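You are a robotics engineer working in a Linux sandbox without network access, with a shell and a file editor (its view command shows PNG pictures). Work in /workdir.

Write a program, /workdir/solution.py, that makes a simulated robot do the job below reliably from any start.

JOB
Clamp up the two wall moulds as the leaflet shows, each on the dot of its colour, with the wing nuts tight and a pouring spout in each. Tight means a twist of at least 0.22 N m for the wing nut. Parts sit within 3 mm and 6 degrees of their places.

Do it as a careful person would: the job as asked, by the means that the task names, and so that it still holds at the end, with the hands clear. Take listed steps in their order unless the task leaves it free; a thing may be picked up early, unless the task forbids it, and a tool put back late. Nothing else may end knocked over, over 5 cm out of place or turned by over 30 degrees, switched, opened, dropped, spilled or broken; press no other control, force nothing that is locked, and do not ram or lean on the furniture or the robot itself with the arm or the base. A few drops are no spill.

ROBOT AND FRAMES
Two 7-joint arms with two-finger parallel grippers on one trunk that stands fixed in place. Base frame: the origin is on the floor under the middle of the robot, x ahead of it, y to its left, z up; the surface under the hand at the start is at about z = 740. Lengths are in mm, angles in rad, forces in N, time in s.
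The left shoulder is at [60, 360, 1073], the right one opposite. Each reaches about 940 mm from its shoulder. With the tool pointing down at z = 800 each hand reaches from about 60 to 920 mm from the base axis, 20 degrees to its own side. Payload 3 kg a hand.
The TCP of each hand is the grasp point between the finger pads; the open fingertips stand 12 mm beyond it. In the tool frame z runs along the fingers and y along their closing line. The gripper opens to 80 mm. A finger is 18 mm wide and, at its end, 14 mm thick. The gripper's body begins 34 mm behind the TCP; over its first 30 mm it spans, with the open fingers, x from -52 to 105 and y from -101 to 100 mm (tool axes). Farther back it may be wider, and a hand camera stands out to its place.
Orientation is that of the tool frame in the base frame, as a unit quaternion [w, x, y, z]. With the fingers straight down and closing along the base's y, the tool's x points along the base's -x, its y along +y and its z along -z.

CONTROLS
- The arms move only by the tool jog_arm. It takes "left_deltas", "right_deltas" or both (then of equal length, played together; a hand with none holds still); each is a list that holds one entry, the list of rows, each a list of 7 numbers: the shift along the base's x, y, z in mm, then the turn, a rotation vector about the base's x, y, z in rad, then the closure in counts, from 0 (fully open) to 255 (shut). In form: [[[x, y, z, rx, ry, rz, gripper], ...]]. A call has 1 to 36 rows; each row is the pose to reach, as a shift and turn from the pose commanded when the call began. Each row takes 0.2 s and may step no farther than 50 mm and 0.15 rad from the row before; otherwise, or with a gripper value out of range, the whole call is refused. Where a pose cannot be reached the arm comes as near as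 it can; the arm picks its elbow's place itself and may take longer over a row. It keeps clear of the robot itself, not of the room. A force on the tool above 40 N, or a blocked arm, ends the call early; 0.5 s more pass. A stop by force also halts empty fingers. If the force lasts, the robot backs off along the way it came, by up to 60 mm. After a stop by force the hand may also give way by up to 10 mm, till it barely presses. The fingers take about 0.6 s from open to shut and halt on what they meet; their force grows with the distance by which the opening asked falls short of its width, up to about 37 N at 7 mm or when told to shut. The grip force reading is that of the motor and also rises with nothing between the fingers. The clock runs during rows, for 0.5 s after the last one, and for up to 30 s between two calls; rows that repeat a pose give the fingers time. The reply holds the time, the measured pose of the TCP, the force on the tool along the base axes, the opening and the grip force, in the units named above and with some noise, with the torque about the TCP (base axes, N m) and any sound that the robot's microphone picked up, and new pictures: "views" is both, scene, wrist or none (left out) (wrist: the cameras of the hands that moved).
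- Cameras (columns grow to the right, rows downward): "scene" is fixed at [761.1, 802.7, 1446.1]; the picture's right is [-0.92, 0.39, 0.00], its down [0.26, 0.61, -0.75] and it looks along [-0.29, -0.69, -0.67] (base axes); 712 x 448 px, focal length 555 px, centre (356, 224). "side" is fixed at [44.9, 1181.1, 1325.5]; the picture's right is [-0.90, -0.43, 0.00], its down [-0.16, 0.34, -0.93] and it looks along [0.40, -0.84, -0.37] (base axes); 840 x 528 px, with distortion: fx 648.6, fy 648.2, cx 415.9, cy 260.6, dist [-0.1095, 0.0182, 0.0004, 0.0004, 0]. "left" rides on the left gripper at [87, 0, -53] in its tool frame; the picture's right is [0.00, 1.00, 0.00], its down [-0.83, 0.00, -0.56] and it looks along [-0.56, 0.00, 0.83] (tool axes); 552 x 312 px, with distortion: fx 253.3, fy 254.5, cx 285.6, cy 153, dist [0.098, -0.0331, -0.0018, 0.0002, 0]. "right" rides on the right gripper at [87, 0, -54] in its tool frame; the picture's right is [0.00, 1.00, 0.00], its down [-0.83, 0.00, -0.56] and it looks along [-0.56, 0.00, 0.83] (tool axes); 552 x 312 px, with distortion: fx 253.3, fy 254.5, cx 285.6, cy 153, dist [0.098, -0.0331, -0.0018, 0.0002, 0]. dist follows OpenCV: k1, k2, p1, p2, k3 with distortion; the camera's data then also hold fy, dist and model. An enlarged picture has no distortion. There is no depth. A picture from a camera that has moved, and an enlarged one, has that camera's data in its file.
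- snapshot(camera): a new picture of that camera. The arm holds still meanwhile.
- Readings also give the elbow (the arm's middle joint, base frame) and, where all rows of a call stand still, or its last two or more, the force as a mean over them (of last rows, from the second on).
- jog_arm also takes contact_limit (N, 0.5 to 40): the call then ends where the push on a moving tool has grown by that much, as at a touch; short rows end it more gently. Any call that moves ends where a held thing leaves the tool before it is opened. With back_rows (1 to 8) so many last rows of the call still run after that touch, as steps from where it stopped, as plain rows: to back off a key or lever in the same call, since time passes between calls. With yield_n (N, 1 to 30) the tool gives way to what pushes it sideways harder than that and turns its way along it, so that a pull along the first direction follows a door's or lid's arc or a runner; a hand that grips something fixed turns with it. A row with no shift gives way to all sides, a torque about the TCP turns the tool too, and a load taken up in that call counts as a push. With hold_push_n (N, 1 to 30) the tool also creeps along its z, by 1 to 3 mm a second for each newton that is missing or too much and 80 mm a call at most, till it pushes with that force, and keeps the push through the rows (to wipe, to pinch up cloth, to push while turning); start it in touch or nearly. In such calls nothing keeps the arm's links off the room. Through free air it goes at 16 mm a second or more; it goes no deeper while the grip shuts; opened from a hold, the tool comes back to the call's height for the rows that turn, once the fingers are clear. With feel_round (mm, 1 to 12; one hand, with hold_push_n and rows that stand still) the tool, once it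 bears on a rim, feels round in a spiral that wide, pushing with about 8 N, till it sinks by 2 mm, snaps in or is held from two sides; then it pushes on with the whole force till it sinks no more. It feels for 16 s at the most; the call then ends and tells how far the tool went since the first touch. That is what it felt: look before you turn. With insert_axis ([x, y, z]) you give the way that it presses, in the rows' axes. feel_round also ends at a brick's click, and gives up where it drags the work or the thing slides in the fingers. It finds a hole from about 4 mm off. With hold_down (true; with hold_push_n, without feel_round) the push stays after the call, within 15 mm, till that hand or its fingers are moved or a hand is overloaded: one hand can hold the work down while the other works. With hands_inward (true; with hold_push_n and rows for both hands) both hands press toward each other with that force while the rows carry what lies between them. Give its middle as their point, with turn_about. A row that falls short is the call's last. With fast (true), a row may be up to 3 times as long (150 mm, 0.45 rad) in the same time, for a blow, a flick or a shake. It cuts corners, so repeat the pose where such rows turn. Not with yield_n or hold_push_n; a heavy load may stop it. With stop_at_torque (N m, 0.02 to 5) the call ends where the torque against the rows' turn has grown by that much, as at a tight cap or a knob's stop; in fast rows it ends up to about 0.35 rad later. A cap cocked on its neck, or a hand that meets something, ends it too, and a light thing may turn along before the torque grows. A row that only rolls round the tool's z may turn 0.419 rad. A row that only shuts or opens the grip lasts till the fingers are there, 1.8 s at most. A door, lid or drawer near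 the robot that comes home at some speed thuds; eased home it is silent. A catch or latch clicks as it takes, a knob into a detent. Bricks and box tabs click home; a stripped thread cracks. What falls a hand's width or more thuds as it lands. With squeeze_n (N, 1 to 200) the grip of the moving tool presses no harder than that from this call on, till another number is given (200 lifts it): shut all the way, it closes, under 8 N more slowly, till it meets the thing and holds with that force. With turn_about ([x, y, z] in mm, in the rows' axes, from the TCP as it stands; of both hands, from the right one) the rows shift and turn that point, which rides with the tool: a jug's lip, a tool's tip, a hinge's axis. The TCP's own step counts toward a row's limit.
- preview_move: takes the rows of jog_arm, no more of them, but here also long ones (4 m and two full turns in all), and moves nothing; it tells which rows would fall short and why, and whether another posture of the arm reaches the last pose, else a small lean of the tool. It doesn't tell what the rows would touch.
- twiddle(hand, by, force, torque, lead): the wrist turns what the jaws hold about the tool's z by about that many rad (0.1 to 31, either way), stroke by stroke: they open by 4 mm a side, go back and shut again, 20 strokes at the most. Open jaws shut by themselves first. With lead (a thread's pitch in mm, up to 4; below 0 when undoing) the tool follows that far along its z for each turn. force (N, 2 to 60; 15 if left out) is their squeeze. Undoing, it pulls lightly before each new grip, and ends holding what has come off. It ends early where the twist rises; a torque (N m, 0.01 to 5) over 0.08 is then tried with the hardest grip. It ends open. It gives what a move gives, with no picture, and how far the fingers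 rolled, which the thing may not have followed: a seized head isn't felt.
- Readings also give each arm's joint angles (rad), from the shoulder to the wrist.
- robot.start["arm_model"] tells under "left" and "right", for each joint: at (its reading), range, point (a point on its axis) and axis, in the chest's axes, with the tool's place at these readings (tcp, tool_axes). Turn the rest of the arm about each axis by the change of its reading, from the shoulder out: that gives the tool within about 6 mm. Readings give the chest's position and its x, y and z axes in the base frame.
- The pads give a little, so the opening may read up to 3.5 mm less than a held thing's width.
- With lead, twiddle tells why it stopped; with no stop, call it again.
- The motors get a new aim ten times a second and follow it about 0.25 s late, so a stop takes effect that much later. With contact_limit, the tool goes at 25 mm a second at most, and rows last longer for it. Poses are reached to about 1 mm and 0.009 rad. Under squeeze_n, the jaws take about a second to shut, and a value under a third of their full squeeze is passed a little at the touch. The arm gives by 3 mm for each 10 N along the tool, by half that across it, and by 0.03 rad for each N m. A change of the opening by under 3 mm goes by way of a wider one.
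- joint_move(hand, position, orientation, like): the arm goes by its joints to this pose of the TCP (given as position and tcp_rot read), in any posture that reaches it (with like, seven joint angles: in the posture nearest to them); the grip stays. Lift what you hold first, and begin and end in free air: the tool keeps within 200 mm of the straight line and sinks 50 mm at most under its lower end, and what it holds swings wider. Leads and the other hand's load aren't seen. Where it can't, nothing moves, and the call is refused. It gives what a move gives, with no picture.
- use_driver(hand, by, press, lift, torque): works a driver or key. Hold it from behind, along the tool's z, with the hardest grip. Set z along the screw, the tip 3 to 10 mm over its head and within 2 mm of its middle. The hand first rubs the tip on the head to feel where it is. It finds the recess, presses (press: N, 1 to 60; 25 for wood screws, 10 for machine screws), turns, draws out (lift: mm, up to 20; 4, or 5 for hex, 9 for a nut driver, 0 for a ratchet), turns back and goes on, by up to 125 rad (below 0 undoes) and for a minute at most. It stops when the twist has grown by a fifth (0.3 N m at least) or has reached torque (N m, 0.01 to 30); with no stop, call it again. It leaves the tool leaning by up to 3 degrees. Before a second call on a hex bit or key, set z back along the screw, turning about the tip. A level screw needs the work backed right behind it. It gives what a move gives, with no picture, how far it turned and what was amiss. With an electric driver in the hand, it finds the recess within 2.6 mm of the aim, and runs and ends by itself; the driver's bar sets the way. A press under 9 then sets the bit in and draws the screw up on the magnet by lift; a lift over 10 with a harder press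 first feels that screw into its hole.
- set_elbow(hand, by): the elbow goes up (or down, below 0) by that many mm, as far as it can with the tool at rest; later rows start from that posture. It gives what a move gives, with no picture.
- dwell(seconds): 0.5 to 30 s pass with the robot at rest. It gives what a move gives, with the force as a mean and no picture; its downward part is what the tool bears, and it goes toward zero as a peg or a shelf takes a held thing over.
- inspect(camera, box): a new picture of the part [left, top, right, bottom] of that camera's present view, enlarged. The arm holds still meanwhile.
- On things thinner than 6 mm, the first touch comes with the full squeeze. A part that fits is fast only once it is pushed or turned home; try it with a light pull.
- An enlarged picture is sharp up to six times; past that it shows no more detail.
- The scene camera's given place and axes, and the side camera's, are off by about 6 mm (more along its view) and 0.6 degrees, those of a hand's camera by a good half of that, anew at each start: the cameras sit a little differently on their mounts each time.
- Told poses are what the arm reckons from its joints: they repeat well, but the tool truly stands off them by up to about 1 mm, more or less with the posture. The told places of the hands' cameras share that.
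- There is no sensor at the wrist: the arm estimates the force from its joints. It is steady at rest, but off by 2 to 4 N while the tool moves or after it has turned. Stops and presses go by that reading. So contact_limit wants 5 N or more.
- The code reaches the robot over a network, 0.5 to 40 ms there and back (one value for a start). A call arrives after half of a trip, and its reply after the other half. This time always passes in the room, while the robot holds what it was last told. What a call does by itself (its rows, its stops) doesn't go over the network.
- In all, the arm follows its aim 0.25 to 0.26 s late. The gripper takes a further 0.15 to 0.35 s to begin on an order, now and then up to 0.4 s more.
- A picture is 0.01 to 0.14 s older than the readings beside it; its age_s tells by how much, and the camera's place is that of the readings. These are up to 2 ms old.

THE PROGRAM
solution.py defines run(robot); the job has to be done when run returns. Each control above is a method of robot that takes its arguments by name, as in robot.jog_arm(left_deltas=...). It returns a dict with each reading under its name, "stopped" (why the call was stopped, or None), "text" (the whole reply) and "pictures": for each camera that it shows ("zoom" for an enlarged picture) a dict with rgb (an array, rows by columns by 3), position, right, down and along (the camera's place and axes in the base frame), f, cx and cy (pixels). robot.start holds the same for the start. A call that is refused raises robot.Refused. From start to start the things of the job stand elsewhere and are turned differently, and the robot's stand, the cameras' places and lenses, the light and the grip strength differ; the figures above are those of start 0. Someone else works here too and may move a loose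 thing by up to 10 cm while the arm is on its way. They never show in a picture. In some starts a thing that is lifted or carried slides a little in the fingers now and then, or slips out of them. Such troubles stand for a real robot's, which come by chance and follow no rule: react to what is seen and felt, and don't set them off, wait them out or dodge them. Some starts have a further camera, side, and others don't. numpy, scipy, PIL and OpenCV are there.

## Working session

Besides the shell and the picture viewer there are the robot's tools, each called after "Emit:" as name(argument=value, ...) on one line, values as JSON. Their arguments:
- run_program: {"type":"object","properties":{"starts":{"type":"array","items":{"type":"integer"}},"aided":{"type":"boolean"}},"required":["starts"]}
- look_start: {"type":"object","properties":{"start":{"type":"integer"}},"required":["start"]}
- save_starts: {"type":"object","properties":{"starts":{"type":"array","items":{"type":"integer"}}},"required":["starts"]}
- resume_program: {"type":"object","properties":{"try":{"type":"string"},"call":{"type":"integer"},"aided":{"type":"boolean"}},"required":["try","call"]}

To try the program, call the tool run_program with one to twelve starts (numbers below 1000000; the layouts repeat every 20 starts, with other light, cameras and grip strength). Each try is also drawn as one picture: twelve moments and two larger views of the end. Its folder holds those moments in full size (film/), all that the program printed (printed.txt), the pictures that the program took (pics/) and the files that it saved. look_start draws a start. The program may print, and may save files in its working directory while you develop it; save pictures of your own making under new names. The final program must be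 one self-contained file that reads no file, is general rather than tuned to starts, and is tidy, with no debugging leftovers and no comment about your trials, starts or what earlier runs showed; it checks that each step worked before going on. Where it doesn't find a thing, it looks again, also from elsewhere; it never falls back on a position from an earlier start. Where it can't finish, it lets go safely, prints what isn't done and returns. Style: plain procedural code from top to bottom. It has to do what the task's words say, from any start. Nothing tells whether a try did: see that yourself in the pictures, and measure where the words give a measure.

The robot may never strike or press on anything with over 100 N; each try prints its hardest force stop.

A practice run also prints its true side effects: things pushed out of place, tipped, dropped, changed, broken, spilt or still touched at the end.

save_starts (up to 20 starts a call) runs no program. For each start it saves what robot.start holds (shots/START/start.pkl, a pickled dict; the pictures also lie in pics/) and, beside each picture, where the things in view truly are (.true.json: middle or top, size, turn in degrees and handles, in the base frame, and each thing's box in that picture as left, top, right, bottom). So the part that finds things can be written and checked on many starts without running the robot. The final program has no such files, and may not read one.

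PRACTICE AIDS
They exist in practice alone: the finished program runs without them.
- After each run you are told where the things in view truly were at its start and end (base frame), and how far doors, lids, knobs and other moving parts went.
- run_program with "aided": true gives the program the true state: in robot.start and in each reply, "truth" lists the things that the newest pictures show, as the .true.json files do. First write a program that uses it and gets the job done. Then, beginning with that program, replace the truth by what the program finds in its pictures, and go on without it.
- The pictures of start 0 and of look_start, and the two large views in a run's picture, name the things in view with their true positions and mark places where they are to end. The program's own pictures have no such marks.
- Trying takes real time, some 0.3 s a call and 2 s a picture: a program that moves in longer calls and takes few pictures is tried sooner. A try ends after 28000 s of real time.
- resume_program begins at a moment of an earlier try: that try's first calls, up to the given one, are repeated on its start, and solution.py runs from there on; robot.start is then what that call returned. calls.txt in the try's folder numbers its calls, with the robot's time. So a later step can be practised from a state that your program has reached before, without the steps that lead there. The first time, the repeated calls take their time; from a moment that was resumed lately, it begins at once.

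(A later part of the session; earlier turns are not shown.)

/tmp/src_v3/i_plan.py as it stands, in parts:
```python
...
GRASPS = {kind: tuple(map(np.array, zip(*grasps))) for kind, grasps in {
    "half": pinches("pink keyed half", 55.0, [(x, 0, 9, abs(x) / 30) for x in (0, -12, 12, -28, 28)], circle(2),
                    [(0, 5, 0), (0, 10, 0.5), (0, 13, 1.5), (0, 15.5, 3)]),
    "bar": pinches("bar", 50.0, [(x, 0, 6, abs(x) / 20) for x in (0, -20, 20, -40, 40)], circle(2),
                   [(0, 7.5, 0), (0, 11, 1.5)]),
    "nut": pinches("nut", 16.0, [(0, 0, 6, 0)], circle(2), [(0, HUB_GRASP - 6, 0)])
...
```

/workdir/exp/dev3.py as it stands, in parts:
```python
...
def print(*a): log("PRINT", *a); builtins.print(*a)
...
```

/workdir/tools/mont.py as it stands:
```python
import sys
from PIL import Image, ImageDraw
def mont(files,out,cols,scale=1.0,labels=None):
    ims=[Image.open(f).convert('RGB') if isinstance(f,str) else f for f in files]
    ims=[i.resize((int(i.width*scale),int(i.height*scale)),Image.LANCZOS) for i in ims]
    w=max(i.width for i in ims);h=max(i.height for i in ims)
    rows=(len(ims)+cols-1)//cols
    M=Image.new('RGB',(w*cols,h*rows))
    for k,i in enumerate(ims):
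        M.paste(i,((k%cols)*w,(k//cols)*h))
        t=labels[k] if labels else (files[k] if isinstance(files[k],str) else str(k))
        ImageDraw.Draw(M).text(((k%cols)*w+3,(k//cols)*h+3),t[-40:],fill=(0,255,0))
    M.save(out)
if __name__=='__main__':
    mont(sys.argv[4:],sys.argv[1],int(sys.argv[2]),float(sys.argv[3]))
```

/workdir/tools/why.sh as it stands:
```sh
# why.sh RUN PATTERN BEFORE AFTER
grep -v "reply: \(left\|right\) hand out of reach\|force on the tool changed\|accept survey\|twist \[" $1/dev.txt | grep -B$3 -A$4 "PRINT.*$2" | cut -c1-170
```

```bash
cd /workdir; grep -A12 "did not get hold" runs/021_start13/dev.txt | grep "nut" | cut -c1-140; sh tools/why.sh runs/021_start2 "nut 3" 5 0;  sh tools/why.sh runs/021_start5 "Setback" 5 0 | grep -v "> recover"
```

```text
[379 722.8 1095] PRINT Setback: the fingers did not get hold of the nut 1
[402 753.9 1131] REJECT survey nut 1 [ 576.6 -290.5  741.8] yaw 40.4 tilt 2.7 q 0.19/437 ERR [-8.9  6.2  1.7] 74.4 2.7
[402 753.9 1131] accept survey nut 2 [ 677.4 -240.4  751.5] yaw 170.2 tilt 3.9 q 0.53/487 ERR [-0.   1.   0.5] 0.2 3.9
[402 753.9 1131] REJECT survey nut 3 [ 576.  -290.7  741.2] yaw 35.6 tilt 5.5 q 0.12/529 ERR [-9.1  6.6  1.1] 69.6 5.5
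[408 765.7 1143] accept find_small_parts nut 1 [ 586.  -296.7  739.7] yaw 146.0 tilt 0.3 q 0.76/503 ERR [-0.   0.2 -0.3] -0.0 0.3
[737 1094.5 1730] feel False left [-0.01  0.18  0.1 ] F [-0.9 -0.5 -0.8]
[740 1098.4 1736] seat nut 3 change [ 0.13 -0.27 -0.75] [ 0.   0.2 -0.1] q [0.82, 0.83] open 15.0
[740 1098.4 1736] > set_down right
[742 1101.3 1741] seat nut 3 change [-0.22 -0.    0.14] [-0. -0. -0.] q [0.9, 0.9] open 15.0
[744 1104.4 1746] seat nut 3 change [-13.99  -0.87   4.7 ] [ 1.2 33.6  2.4] q [0.28, 0.35] open 15.0
[744 1104.4 1746] PRINT Setback: the nut 3 sits badly in the fingers
[744 1104.4 1746] > recover 1
[745 1106.5 1748] > set_aside right
[745 1106.5 1748] > set_down right
[745 1106.5 1748] PRINT Setback: the nut 3 cannot be put down as it sits in the fingers
[745 1106.5 1748] > recover 2
[746 1108.5 1750] > set_aside right
[746 1108.5 1751] > set_down right
[746 1108.5 1751] PRINT Setback: the nut 3 cannot be put down as it sits in the fingers
[260 461.8 724] feel True left [0.15 0.1  5.9 ] F [2.1 1.4 0. ]
[262 465.5 728] > check_placed blue holed half
[266 471.8 737] accept look_again blue holed half [694.  -14.  781.6] yaw -90.5 tilt 0.5 q 0.72/462 ERR [-0.   0.  -1.4] -0.5 0.5
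[266 471.8 737] REJECT check_placed plate [694.5  41.7 752.9] yaw -90.2 tilt 0.8 q 0.24/2317 ERR [-0.6 -2.8  1.9] -0.2 0.8
[266 471.8 737] miss blue holed half 3.03
[266 471.8 737] PRINT Setback: the blue holed half does not sit in its place
--
[330 581.9 891] feel False left [0.5  0.12 0.3 ] F [-0.8 -1.4  1.5]
[333 585.8 897] seat nut 1 change [ 3.36  0.57 -3.37] [1.6 0.1 9.5] q [0.39, 0.44] open 2.7
[333 585.8 897] > set_down right
[336 588.5 902] seat nut 1 change [ 1.08 -1.37 -0.7 ] [1.7 1.8 3. ] q [0.45, 0.0] open 2.7
[338 591.7 908] seat nut 1 change [-0.  0.  0.] [0. 0. 0.] q [0.15, 0.0] open 2.7
[338 591.7 908] PRINT Setback: the nut 1 is not to be seen in the fingers
[339 593.9 910] > set_aside right
[339 593.9 911] > set_down right
[341 597.5 917] seat nut 1 change [-0.  0.  0.] [0. 0. 0.] q [0.0, 0.0] open 2.7
[341 597.5 917] PRINT Setback: the nut 1 is not to be seen in the fingers
--
[535 857.0 1387] feel False left [-0.24  0.29 -0.3 ] F [-1.   0.2  0.3]
[538 860.6 1392] seat nut 2 change [ 0.17 -0.41 -1.52] [-0.4  0.1 -0.3] q [0.96, 0.96] open 15.2
[538 860.6 1392] > put_in left
[542 865.6 1400] accept sight_plate plate [695.   42.2 750.9] yaw -90.3 tilt 0.2 q 0.59/1495 ERR [ 0.1 -1.9 -0.1] -0.3 0.2
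[544 867.6 1403] seat nut 2 change [0.75 0.69 3.95] [ 1.1 38.7 -0.8] q [0.25, 0.51] open 14.8
[544 867.6 1403] PRINT Setback: the nut 2 sits badly in the fingers
[545 869.6 1405] > set_aside left
[545 869.6 1406] > set_down left
[545 869.6 1406] PRINT Setback: the nut 2 cannot be put down as it sits in the fingers
[546 871.7 1408] > set_aside left
[546 871.7 1408] > set_down left
[546 871.7 1408] PRINT Setback: the nut 2 cannot be put down as it sits in the fingers
--
[607 987.4 1549]    reply: the left tool went since the first touch: [0.3, 0.6, -6.9] | stopped in row 3 (left hand): it sank and bears a
[608 988.8 1551] feel False left [ 0.13 -0.02  3.25] F [-2.   0.8  6. ]
[613 994.2 1560] accept sight_plate plate [694.8  42.9 750.3] yaw -89.8 tilt 0.6 q 0.56/1540 ERR [-0.1 -1.4 -0.7] 0.2 0.6
[615 996.3 1563] seat nut 2 change [-7.3  -3.57 -3.54] [  0.6 -21.9   2.5] q [0.25, 0.37] open 14.8
[617 998.2 1567] seat nut 2 change [-5.33  5.03 -5.46] [ -2.9 -28.4  -4.6] q [0.23, 0.47] open 14.8
[617 998.2 1567] PRINT Setback: the nut 2 sits badly in the fingers
[618 1000.5 1568] > set_aside left
[618 1000.5 1569] > set_down left
[621 1009.4 1581] seat nut 2 change [-3.54  3.31 -2.59] [  3.1 -30.9  -1.6] q [0.36, 0.62] open 14.8
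[621 1009.4 1581] PRINT Setback: the nut 2 sits badly in the fingers
[622 1011.3 1584] > set_aside left
[622 1011.3 1584] > set_down left
[622 1011.3 1584] PRINT Setback: the nut 2 cannot be put down as it sits in the fingers
```

```bash
cd /workdir; grep "nut" runs/021_start13/dev.txt | head -8 | cut -c1-140; python tools/mont.py view/a.png 4 0.75 runs/021_start2/o074{2,4}_seat.jpg runs/021_start5/o0{333,336,338,538,544,615,617,621}_seat.jpg runs/021_start13/o0375*.jpg; awk '{n=substr($1,2)+0} n>=596 && n<=608' runs/021_start5/dev.txt | cut -c1-150
```

```text
[96 165.0 240] accept find_small_parts nut 1 [ 676.9 -240.9  750.7] yaw 170.7 tilt 1.7 q 0.71/486 ERR [-0.3  0.9 -0.3] 0.7 1.7
[101 171.1 249] accept find_small_parts nut 2 [ 576.6 -290.4  739.8] yaw 36.7 tilt 0.9 q 0.78/502 ERR [-0.5  0.6 -0.2] 0.7 0.9
[106 177.2 260] accept find_small_parts nut 3 [ 576.9 -290.6  739.8] yaw 37.0 tilt 1.5 q 0.75/255 ERR [-0.4  0.5 -0.2] 1.0 1.5
[142 237.8 360] accept survey nut 1 [ 576.8 -290.5  740. ] yaw 36.1 tilt 1.7 q 0.58/428 ERR [-0.4  0.8  0. ] 0.1 1.7
[142 237.8 361] accept survey nut 2 [ 677.1 -240.9  750.5] yaw 170.2 tilt 2.4 q 0.53/470 ERR [-0.3  1.  -0.5] 0.2 2.4
[142 237.8 361] accept survey nut 3 [ 577.  -290.3  740. ] yaw 36.0 tilt 1.8 q 0.59/439 ERR [-0.3  0.9  0. ] 0.0 1.8
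[207 380.4 566] accept survey nut 1 [ 576.9 -290.4  739.6] yaw 35.4 tilt 2.0 q 0.47/280 ERR [-0.1  0.9 -0.4] -0.6 2.0
[207 380.4 566] accept survey nut 2 [ 677.5 -241.3  750.3] yaw 169.2 tilt 2.5 q 0.49/447 ERR [ 0.1  0.9 -0.8] -0.8 2.5
[596 959.9 1498] seat nut 2 change [ 1.07 -0.44 -1.11] [ 0.1  0.1 -0.8] q [0.92, 0.93] open 15.2
[596 959.9 1498] > put_in left
[600 965.2 1507] accept sight_plate plate [694.8  42.5 750.6] yaw -90.4 tilt 0.6 q 0.45/1513 ERR [ 0.  -1.7 -0.4] -0.4 0.6
[602 966.9 1511] seat nut 2 change [-0.   -0.02  0.03] [-0.  -0.1 -0.1] q [0.85, 0.85] open 15.2
[604 969.1 1514] seat nut 2 change [-0.06  0.01  0.03] [-0.  -0.   0.1] q [0.88, 0.88] open 15.2
[606 973.5 1520]    reply: stopped in row 11 (left hand): the force on the tool changed by as much as was asked; the commanded pose now l
[606 973.5 1520] feel True left [ 0.87  0.22 10.25] F [-0.5  0.9  1.2]
[607 987.4 1549]    reply: the left tool went since the first touch: [0.3, 0.6, -6.9] | stopped in row 3 (left hand): it sank and bears a
[608 988.8 1551] feel False left [ 0.13 -0.02  3.25] F [-2.   0.8  6. ]
```

View /workdir/view/a.png

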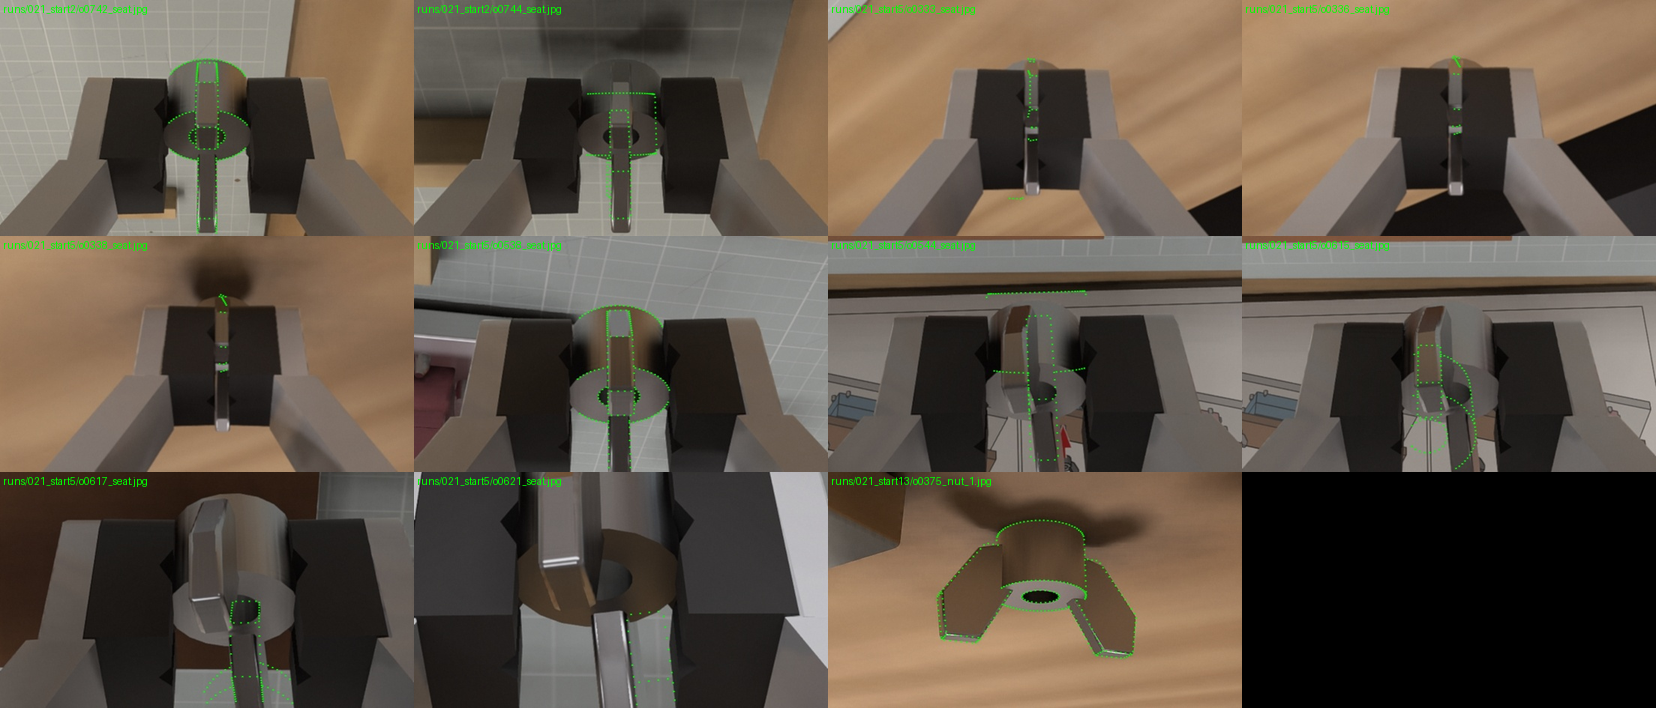

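```bash
cd /workdir; sh tools/why.sh runs/021_start12 "\(nut 2\|left hand\|spout 2\)" 5 0 | grep -v "> recover"; awk '$1>=566 && $1<=573' runs/021_start12/joints.txt | cut -c1-170;  grep -h "miss" runs/021_*/dev.txt | awk '$NF>1.8' | cut -d' ' -f4- | tr '\n' ';'
```

```text
[529 794.6 1277] accept last_look nut 2 [524.2  60.  739.7] yaw 86.9 tilt 0.6 q 0.85/215 ERR [-0.7  1.1 -0.3] -0.1 0.6
[531 796.9 1280] accept last_look nut 2 [524.3  60.1 739.9] yaw 86.8 tilt 0.3 q 0.96/209 ERR [-0.7  1.1 -0.1] -0.2 0.3
[533 800.4 1282] feel False left [-0.09  0.12 -0.2 ] F [ 0.4 -1.  -2. ]
[535 803.9 1286]    reply: stopped in row 9 (left hand): the held thing left the tool; the commanded pose is now the measured one
[535 803.9 1286] seat nut 2 change [ 0. -0.  0.] [0. 0. 0.] q [] open 0.0
[535 803.9 1286] PRINT Setback: the nut 2 has slipped from the fingers
--
[565 874.8 1381] accept last_look nut 2 [509.4  58.  747.6] yaw -109.4 tilt 90.4 q 0.85/255 ERR [-1.   0.4 -0.5] -0.4 0.4
[567 877.0 1384] accept last_look nut 2 [509.4  58.  747.3] yaw -109.4 tilt 90.0 q 0.83/266 ERR [-1.1  0.3 -0.7] -0.4 0.0
[569 880.8 1386] feel False left [0.1  0.02 0.19] F [1.1 0.7 0. ]
[571 883.6 1389]    reply: stopped in row 3 (left hand): the held thing left the tool; the commanded pose is now the measured one
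[571 883.6 1389] seat nut 2 change [ 0. -0.  0.] [0. 0. 0.] q [] open 0.0
[571 883.6 1389] PRINT Setback: the nut 2 has slipped from the fingers
[572 885.1 1390] > survey -60
[573 889.5 1394] PRINT Setback: the left hand was stopped on its way (None)
--
[604 958.4 1484] accept last_look nut 2 [507.9  68.5 747.3] yaw -87.3 tilt 89.8 q 0.86/265 ERR [-1.1  0.1 -0.6] -0.3 -0.2
[606 961.9 1486] feel False left [-0.14  0.08 -0.21] F [-0.5  0.7 -0.2]
[609 966.3 1492] seat nut 2 change [-0.19 -0.59  0.41] [-1.9  2.5  0.4] q [0.94, 0.94] open 33.7
[609 966.3 1492] > set_down left
[610 969.0 1495]    reply: heard: thud | stopped in row 6 (left hand): the held thing left the tool; the commanded pose is now the measur
[610 969.0 1495] PRINT Setback: the left hand was stopped on its way (stopped in row 6 (left hand): the held thing left the tool; the commanded pose is now the measured o
--
[660 1077.0 1657] > pick left nut 2 816
[663 1110.7 1675] accept last_look nut 2 [449.9  29.6 748.9] yaw 135.0 tilt 90.8 q 0.66/200 ERR [ 0.  -0.3  0.8] -0.0 0.8
[665 1112.9 1678] accept last_look nut 2 [450.1  29.8 748.4] yaw 135.0 tilt 90.4 q 0.64/200 ERR [ 0.1 -0.2  0.3] 0.0 0.4
[667 1116.7 1680] feel False left [ 0.09 -0.28 -0.01] F [ 1.1  0.8 -0.6]
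[669 1120.6 1685] seat nut 2 change [ 0. -0. -0.] [-0. -0.  0.] q [] open 2.6
[669 1120.6 1685] PRINT Setback: the nut 2 has slipped from the fingers
--
[1219 1879.9 2792] accept check_placed plate [777.   45.2 749.7] yaw -83.5 tilt 0.3 q 0.47/2758 ERR [-0.9  0.4 -1.3] -0.5 0.3
[1219 1879.9 2792] miss spout 1 0.93
[1219 1879.9 2792] > fetch spout 2
[1219 1879.9 2793] > pick left spout 2 34
[1222 1885.2 2797] REJECT last_look spout 2 [856.2 373.7 744.6] yaw -0.5 tilt 3.1 q 0.38/208 ERR [ 3.6  0.5 -6.4] 53.5 3.1
[1222 1885.2 2797] PRINT Setback: the spout 2 is no longer where it was
--
[1244 1913.8 2822] accept find_plate plate [775.5  43.6 749.5] yaw -83.3 tilt 1.9 q 0.34/5929 ERR [-1.3 -1.1 -1.5] -0.3 1.9
[1244 1913.8 2823] > fetch spout 2
[1244 1913.8 2825] > pick left spout 2 430
[1247 1921.3 2830] accept last_look spout 2 [854.  371.8 747. ] yaw -0.5 tilt 1.0 q 0.58/211 ERR [ 1.2 -0.5 -4. ] 53.5 1.0
[1249 1923.1 2832] REJECT last_look spout 2 [855.7 370.3 748.1] yaw -0.5 tilt 1.0 q 0.42/221 ERR [ 3.1 -1.7 -2.9] 53.5 1.0
[1249 1923.1 2832] PRINT Setback: the spout 2 is no longer where it was
566 jog_arm left 496.7 62.4 777.6 0.014 0.169 0.985 -0.002 0.321 0.511 0.234 2.278 -0.347 0.358 0.511 267.1 271.0 1309.1
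568 jog_arm left 496.7 62.5 777.7 0.014 0.169 0.985 -0.002 0.321 0.511 0.236 2.278 -0.347 0.358 0.511 267.1 271.0 1309.1
569 jog_arm left 497.1 62.4 752.5 0.014 0.169 0.985 -0.002 0.351 0.576 0.199 2.253 -0.375 0.312 0.534 280.0 261.9 1294.2
570 jog_arm left 497.1 62.4 752.8 0.014 0.169 0.985 -0.002 0.351 0.576 0.199 2.255 -0.375 0.312 0.532 280.0 261.9 1294.2
571 jog_arm left 499.0 61.9 767.6 0.019 0.169 0.986 -0.004 0.339 0.539 0.213 2.265 -0.361 0.328 0.524 272.8 267.0 1303.0
573 jog_arm left 397.1 451.3 1014.7 -0.004 -0.001 1.0 0.0 -0.208 -0.55 -0.056 2.761 -0.038 0.937 -0.23 -34.1 345.1 1385.0
miss spout 2 2.5;miss bar 2.46;miss spout 2 2.26;miss spout 2 2.38;miss bar 1.86;miss spout 2 2.92;miss blue holed half 3.03;miss blue holed half 2.04;miss bar 2.76;miss spout 2 2.36;miss blue keyed half 12.68;miss blue keyed half 18.52;
```

```bash
cd /workdir; cat > tools/picks.py <<'E'
exec(open('/workdir/tools/off.py').read())
import re
for d in sys.argv[1:]:
    out=[]
    for l in open(d+'/dev.txt'):
        if m:=re.search(r'> pick \w+ (nut \d) (\d+)',l):
            k=int(m[2]); G=GRASPS['nut']; out.append(f"| {m[1][-1]} w{G[1][k]:.0f} c{G[2][k]:.1f}"); on=True; t=0
        elif '> pick' in l or '> start_nut' in l: on=False
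        elif out and on and 'last_look' in l and not t: t=1; out.append('lying'*(float(l.split('tilt ')[1].split()[0])>30))
        elif out and on and 'Setback' in l: out.append('SLIP' if 'slipped' in l or 'left the tool' in l else 'x')
    print(d[5:],' '.join(o for o in out if o))
E
python tools/picks.py runs/018_* runs/021_*; python tools/mont.py view/a.png 4 0.75 runs/021_start12/o0{531,567,606,609,665,669}_*.jpg runs/021_start12/o12{22,49}*.jpg
```

```text
018_start2 
018_start3 | 1 w16 c0.0 | 1 w16 c0.0 | 1 w16 c0.0 | 2 w16 c0.0 SLIP | 2 w16 c0.0 x | 2 w16 c0.0 | 3 w16 c0.0 x | 3 w36 c0.0 | 3 w16 c0.0
018_start8 | 1 w35 c1.0 x | 1 w16 c0.0 | 2 w36 c0.8 lying | 2 w35 c1.2 lying x | 2 w16 c0.0 | 3 w3 c0.5 x | 3 w16 c0.0
018_start9 | 2 w16 c0.0 | 1 w16 c0.0 | 2 w16 c0.0 | 3 w16 c0.0
021_start10 | 1 w36 c0.0 | 1 w36 c0.0 x | 1 w16 c0.0 | 2 w16 c0.0 | 3 w16 c0.0
021_start12 | 1 w16 c0.0 | 2 w16 c0.0 SLIP | 2 w35 c1.0 lying SLIP x | 2 w35 c1.0 lying SLIP | 2 w35 c1.0 lying | 2 w35 c1.2 lying SLIP | 2 w16 c0.0 | 3 w36 c0.0 | 3 w16 c0.0 | 3 w16 c0.0
021_start13 | 1 w35 c1.8 x | 1 w16 c0.0 | 1 w36 c0.0 x | 1 w16 c0.0 | 2 w16 c0.0 | 3 w36 c0.0 | 3 w16 c0.0
021_start14 | 1 w16 c0.0 | 2 w36 c0.0 | 2 w16 c0.0 | 3 w16 c0.0
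021_start15 | 1 w16 c0.0 | 1 w16 c0.0 | 2 w16 c0.0 | 3 w16 c0.0 | 3 w16 c0.0
021_start16 | 1 w16 c0.0 | 2 w16 c0.0 | 3 w16 c0.0
021_start18 | 1 w16 c0.0 | 2 w3 c0.5 | 2 w36 c0.0 | 2 w16 c0.0 | 3 w16 c0.0
021_start19 | 1 w16 c0.0 | 2 w16 c0.0 | 3 w16 c0.0
021_start2 | 1 w16 c0.0 | 2 w16 c0.0 | 3 w16 c0.0 x x x | 3 w16 c0.0
021_start4 | 1 w35 c1.2 lying | 1 w16 c0.0 | 2 w16 c0.0 | 3 w16 c0.0
021_start5 | 3 w36 c0.2 | 1 w3 c0.5 x x | 1 w16 c0.0 | 2 w16 c0.0 x x x | 2 w16 c0.0 x x x | 2 w16 c0.0 | 3 w16 c0.0
021_start7 | 1 w16 c0.0 | 2 w16 c0.0 | 3 w3 c0.5 | 3 w16 c0.0Traceback (most recent call last):
  File "/workdir/tools/mont.py", line 15, in <module>
    mont(sys.argv[4:],sys.argv[1],int(sys.argv[2]),float(sys.argv[3]))
    ~~~~^^^^^^^^^^^^^^^^^^^^^^^^^^^^^^^^^^^^^^^^^^^^^^^^^^^^^^^^^^^^^^
  File "/workdir/tools/mont.py", line 4, in mont
    ims=[Image.open(f).convert('RGB') if isinstance(f,str) else f for f in files]
         ~~~~~~~~~~^^^
    fp = builtins.open(filename, "rb")
FileNotFoundError: [Errno 2] No such file or directory: 'runs/021_start12/o0606_*.jpg'
```

View /workdir/view/a.png

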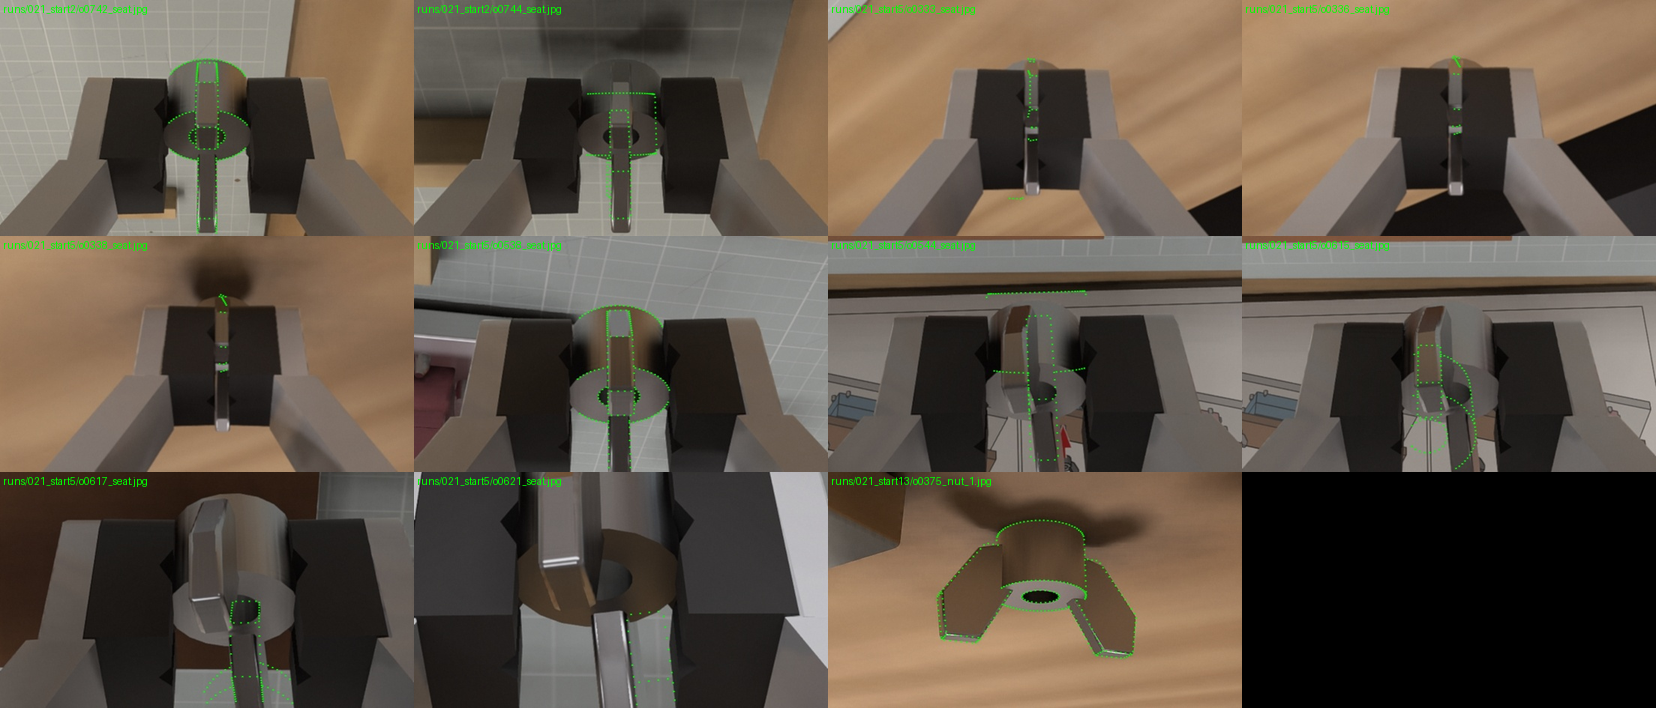

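```bash
cd /workdir && wc -l src/* && ls tools exp && ls -d runs/* 2>/dev/null | tail; ls
```

```text
   90 src/a_head.py
  142 src/b_arm.py
   68 src/c_shape.py
  115 src/d_parts.py
  199 src/e_vision.py
  145 src/f_room.py
  111 src/g_look.py
  219 src/h_find.py
  144 src/i_plan.py
  272 src/j_hands.py
  117 src/k_nuts.py
  163 src/z_run.py
 1785 total
exp:
cal1.py
cal2.py
col.py
const0.py
det.py
dev.py
dev2.py
dev3.py
dims.py
e1.py
e10.py
e2.py
e3.py
e4.py
e5.py
e6.py
e7.py
e8.py
e9.py
m1.py
m2.py
m3.py
m4.py
m5.py
m6.py
m7.py
m8.py
m9.py
mount0.pkl
mount0b.pkl
plan1.py
plan2.py
plan3.py
replay.py
small1.py

tools:
base0.py
build.sh
ed.py
ins.py
mont.py
nuts.sh
odd.py
off.py
picks.py
why.sh
runs/021_start13
runs/021_start14
runs/021_start15
runs/021_start16
runs/021_start18
runs/021_start19
runs/021_start2
runs/021_start4
runs/021_start5
runs/021_start7
exp
pics
runs
shots
solution.py
src
start0
tools
view
```

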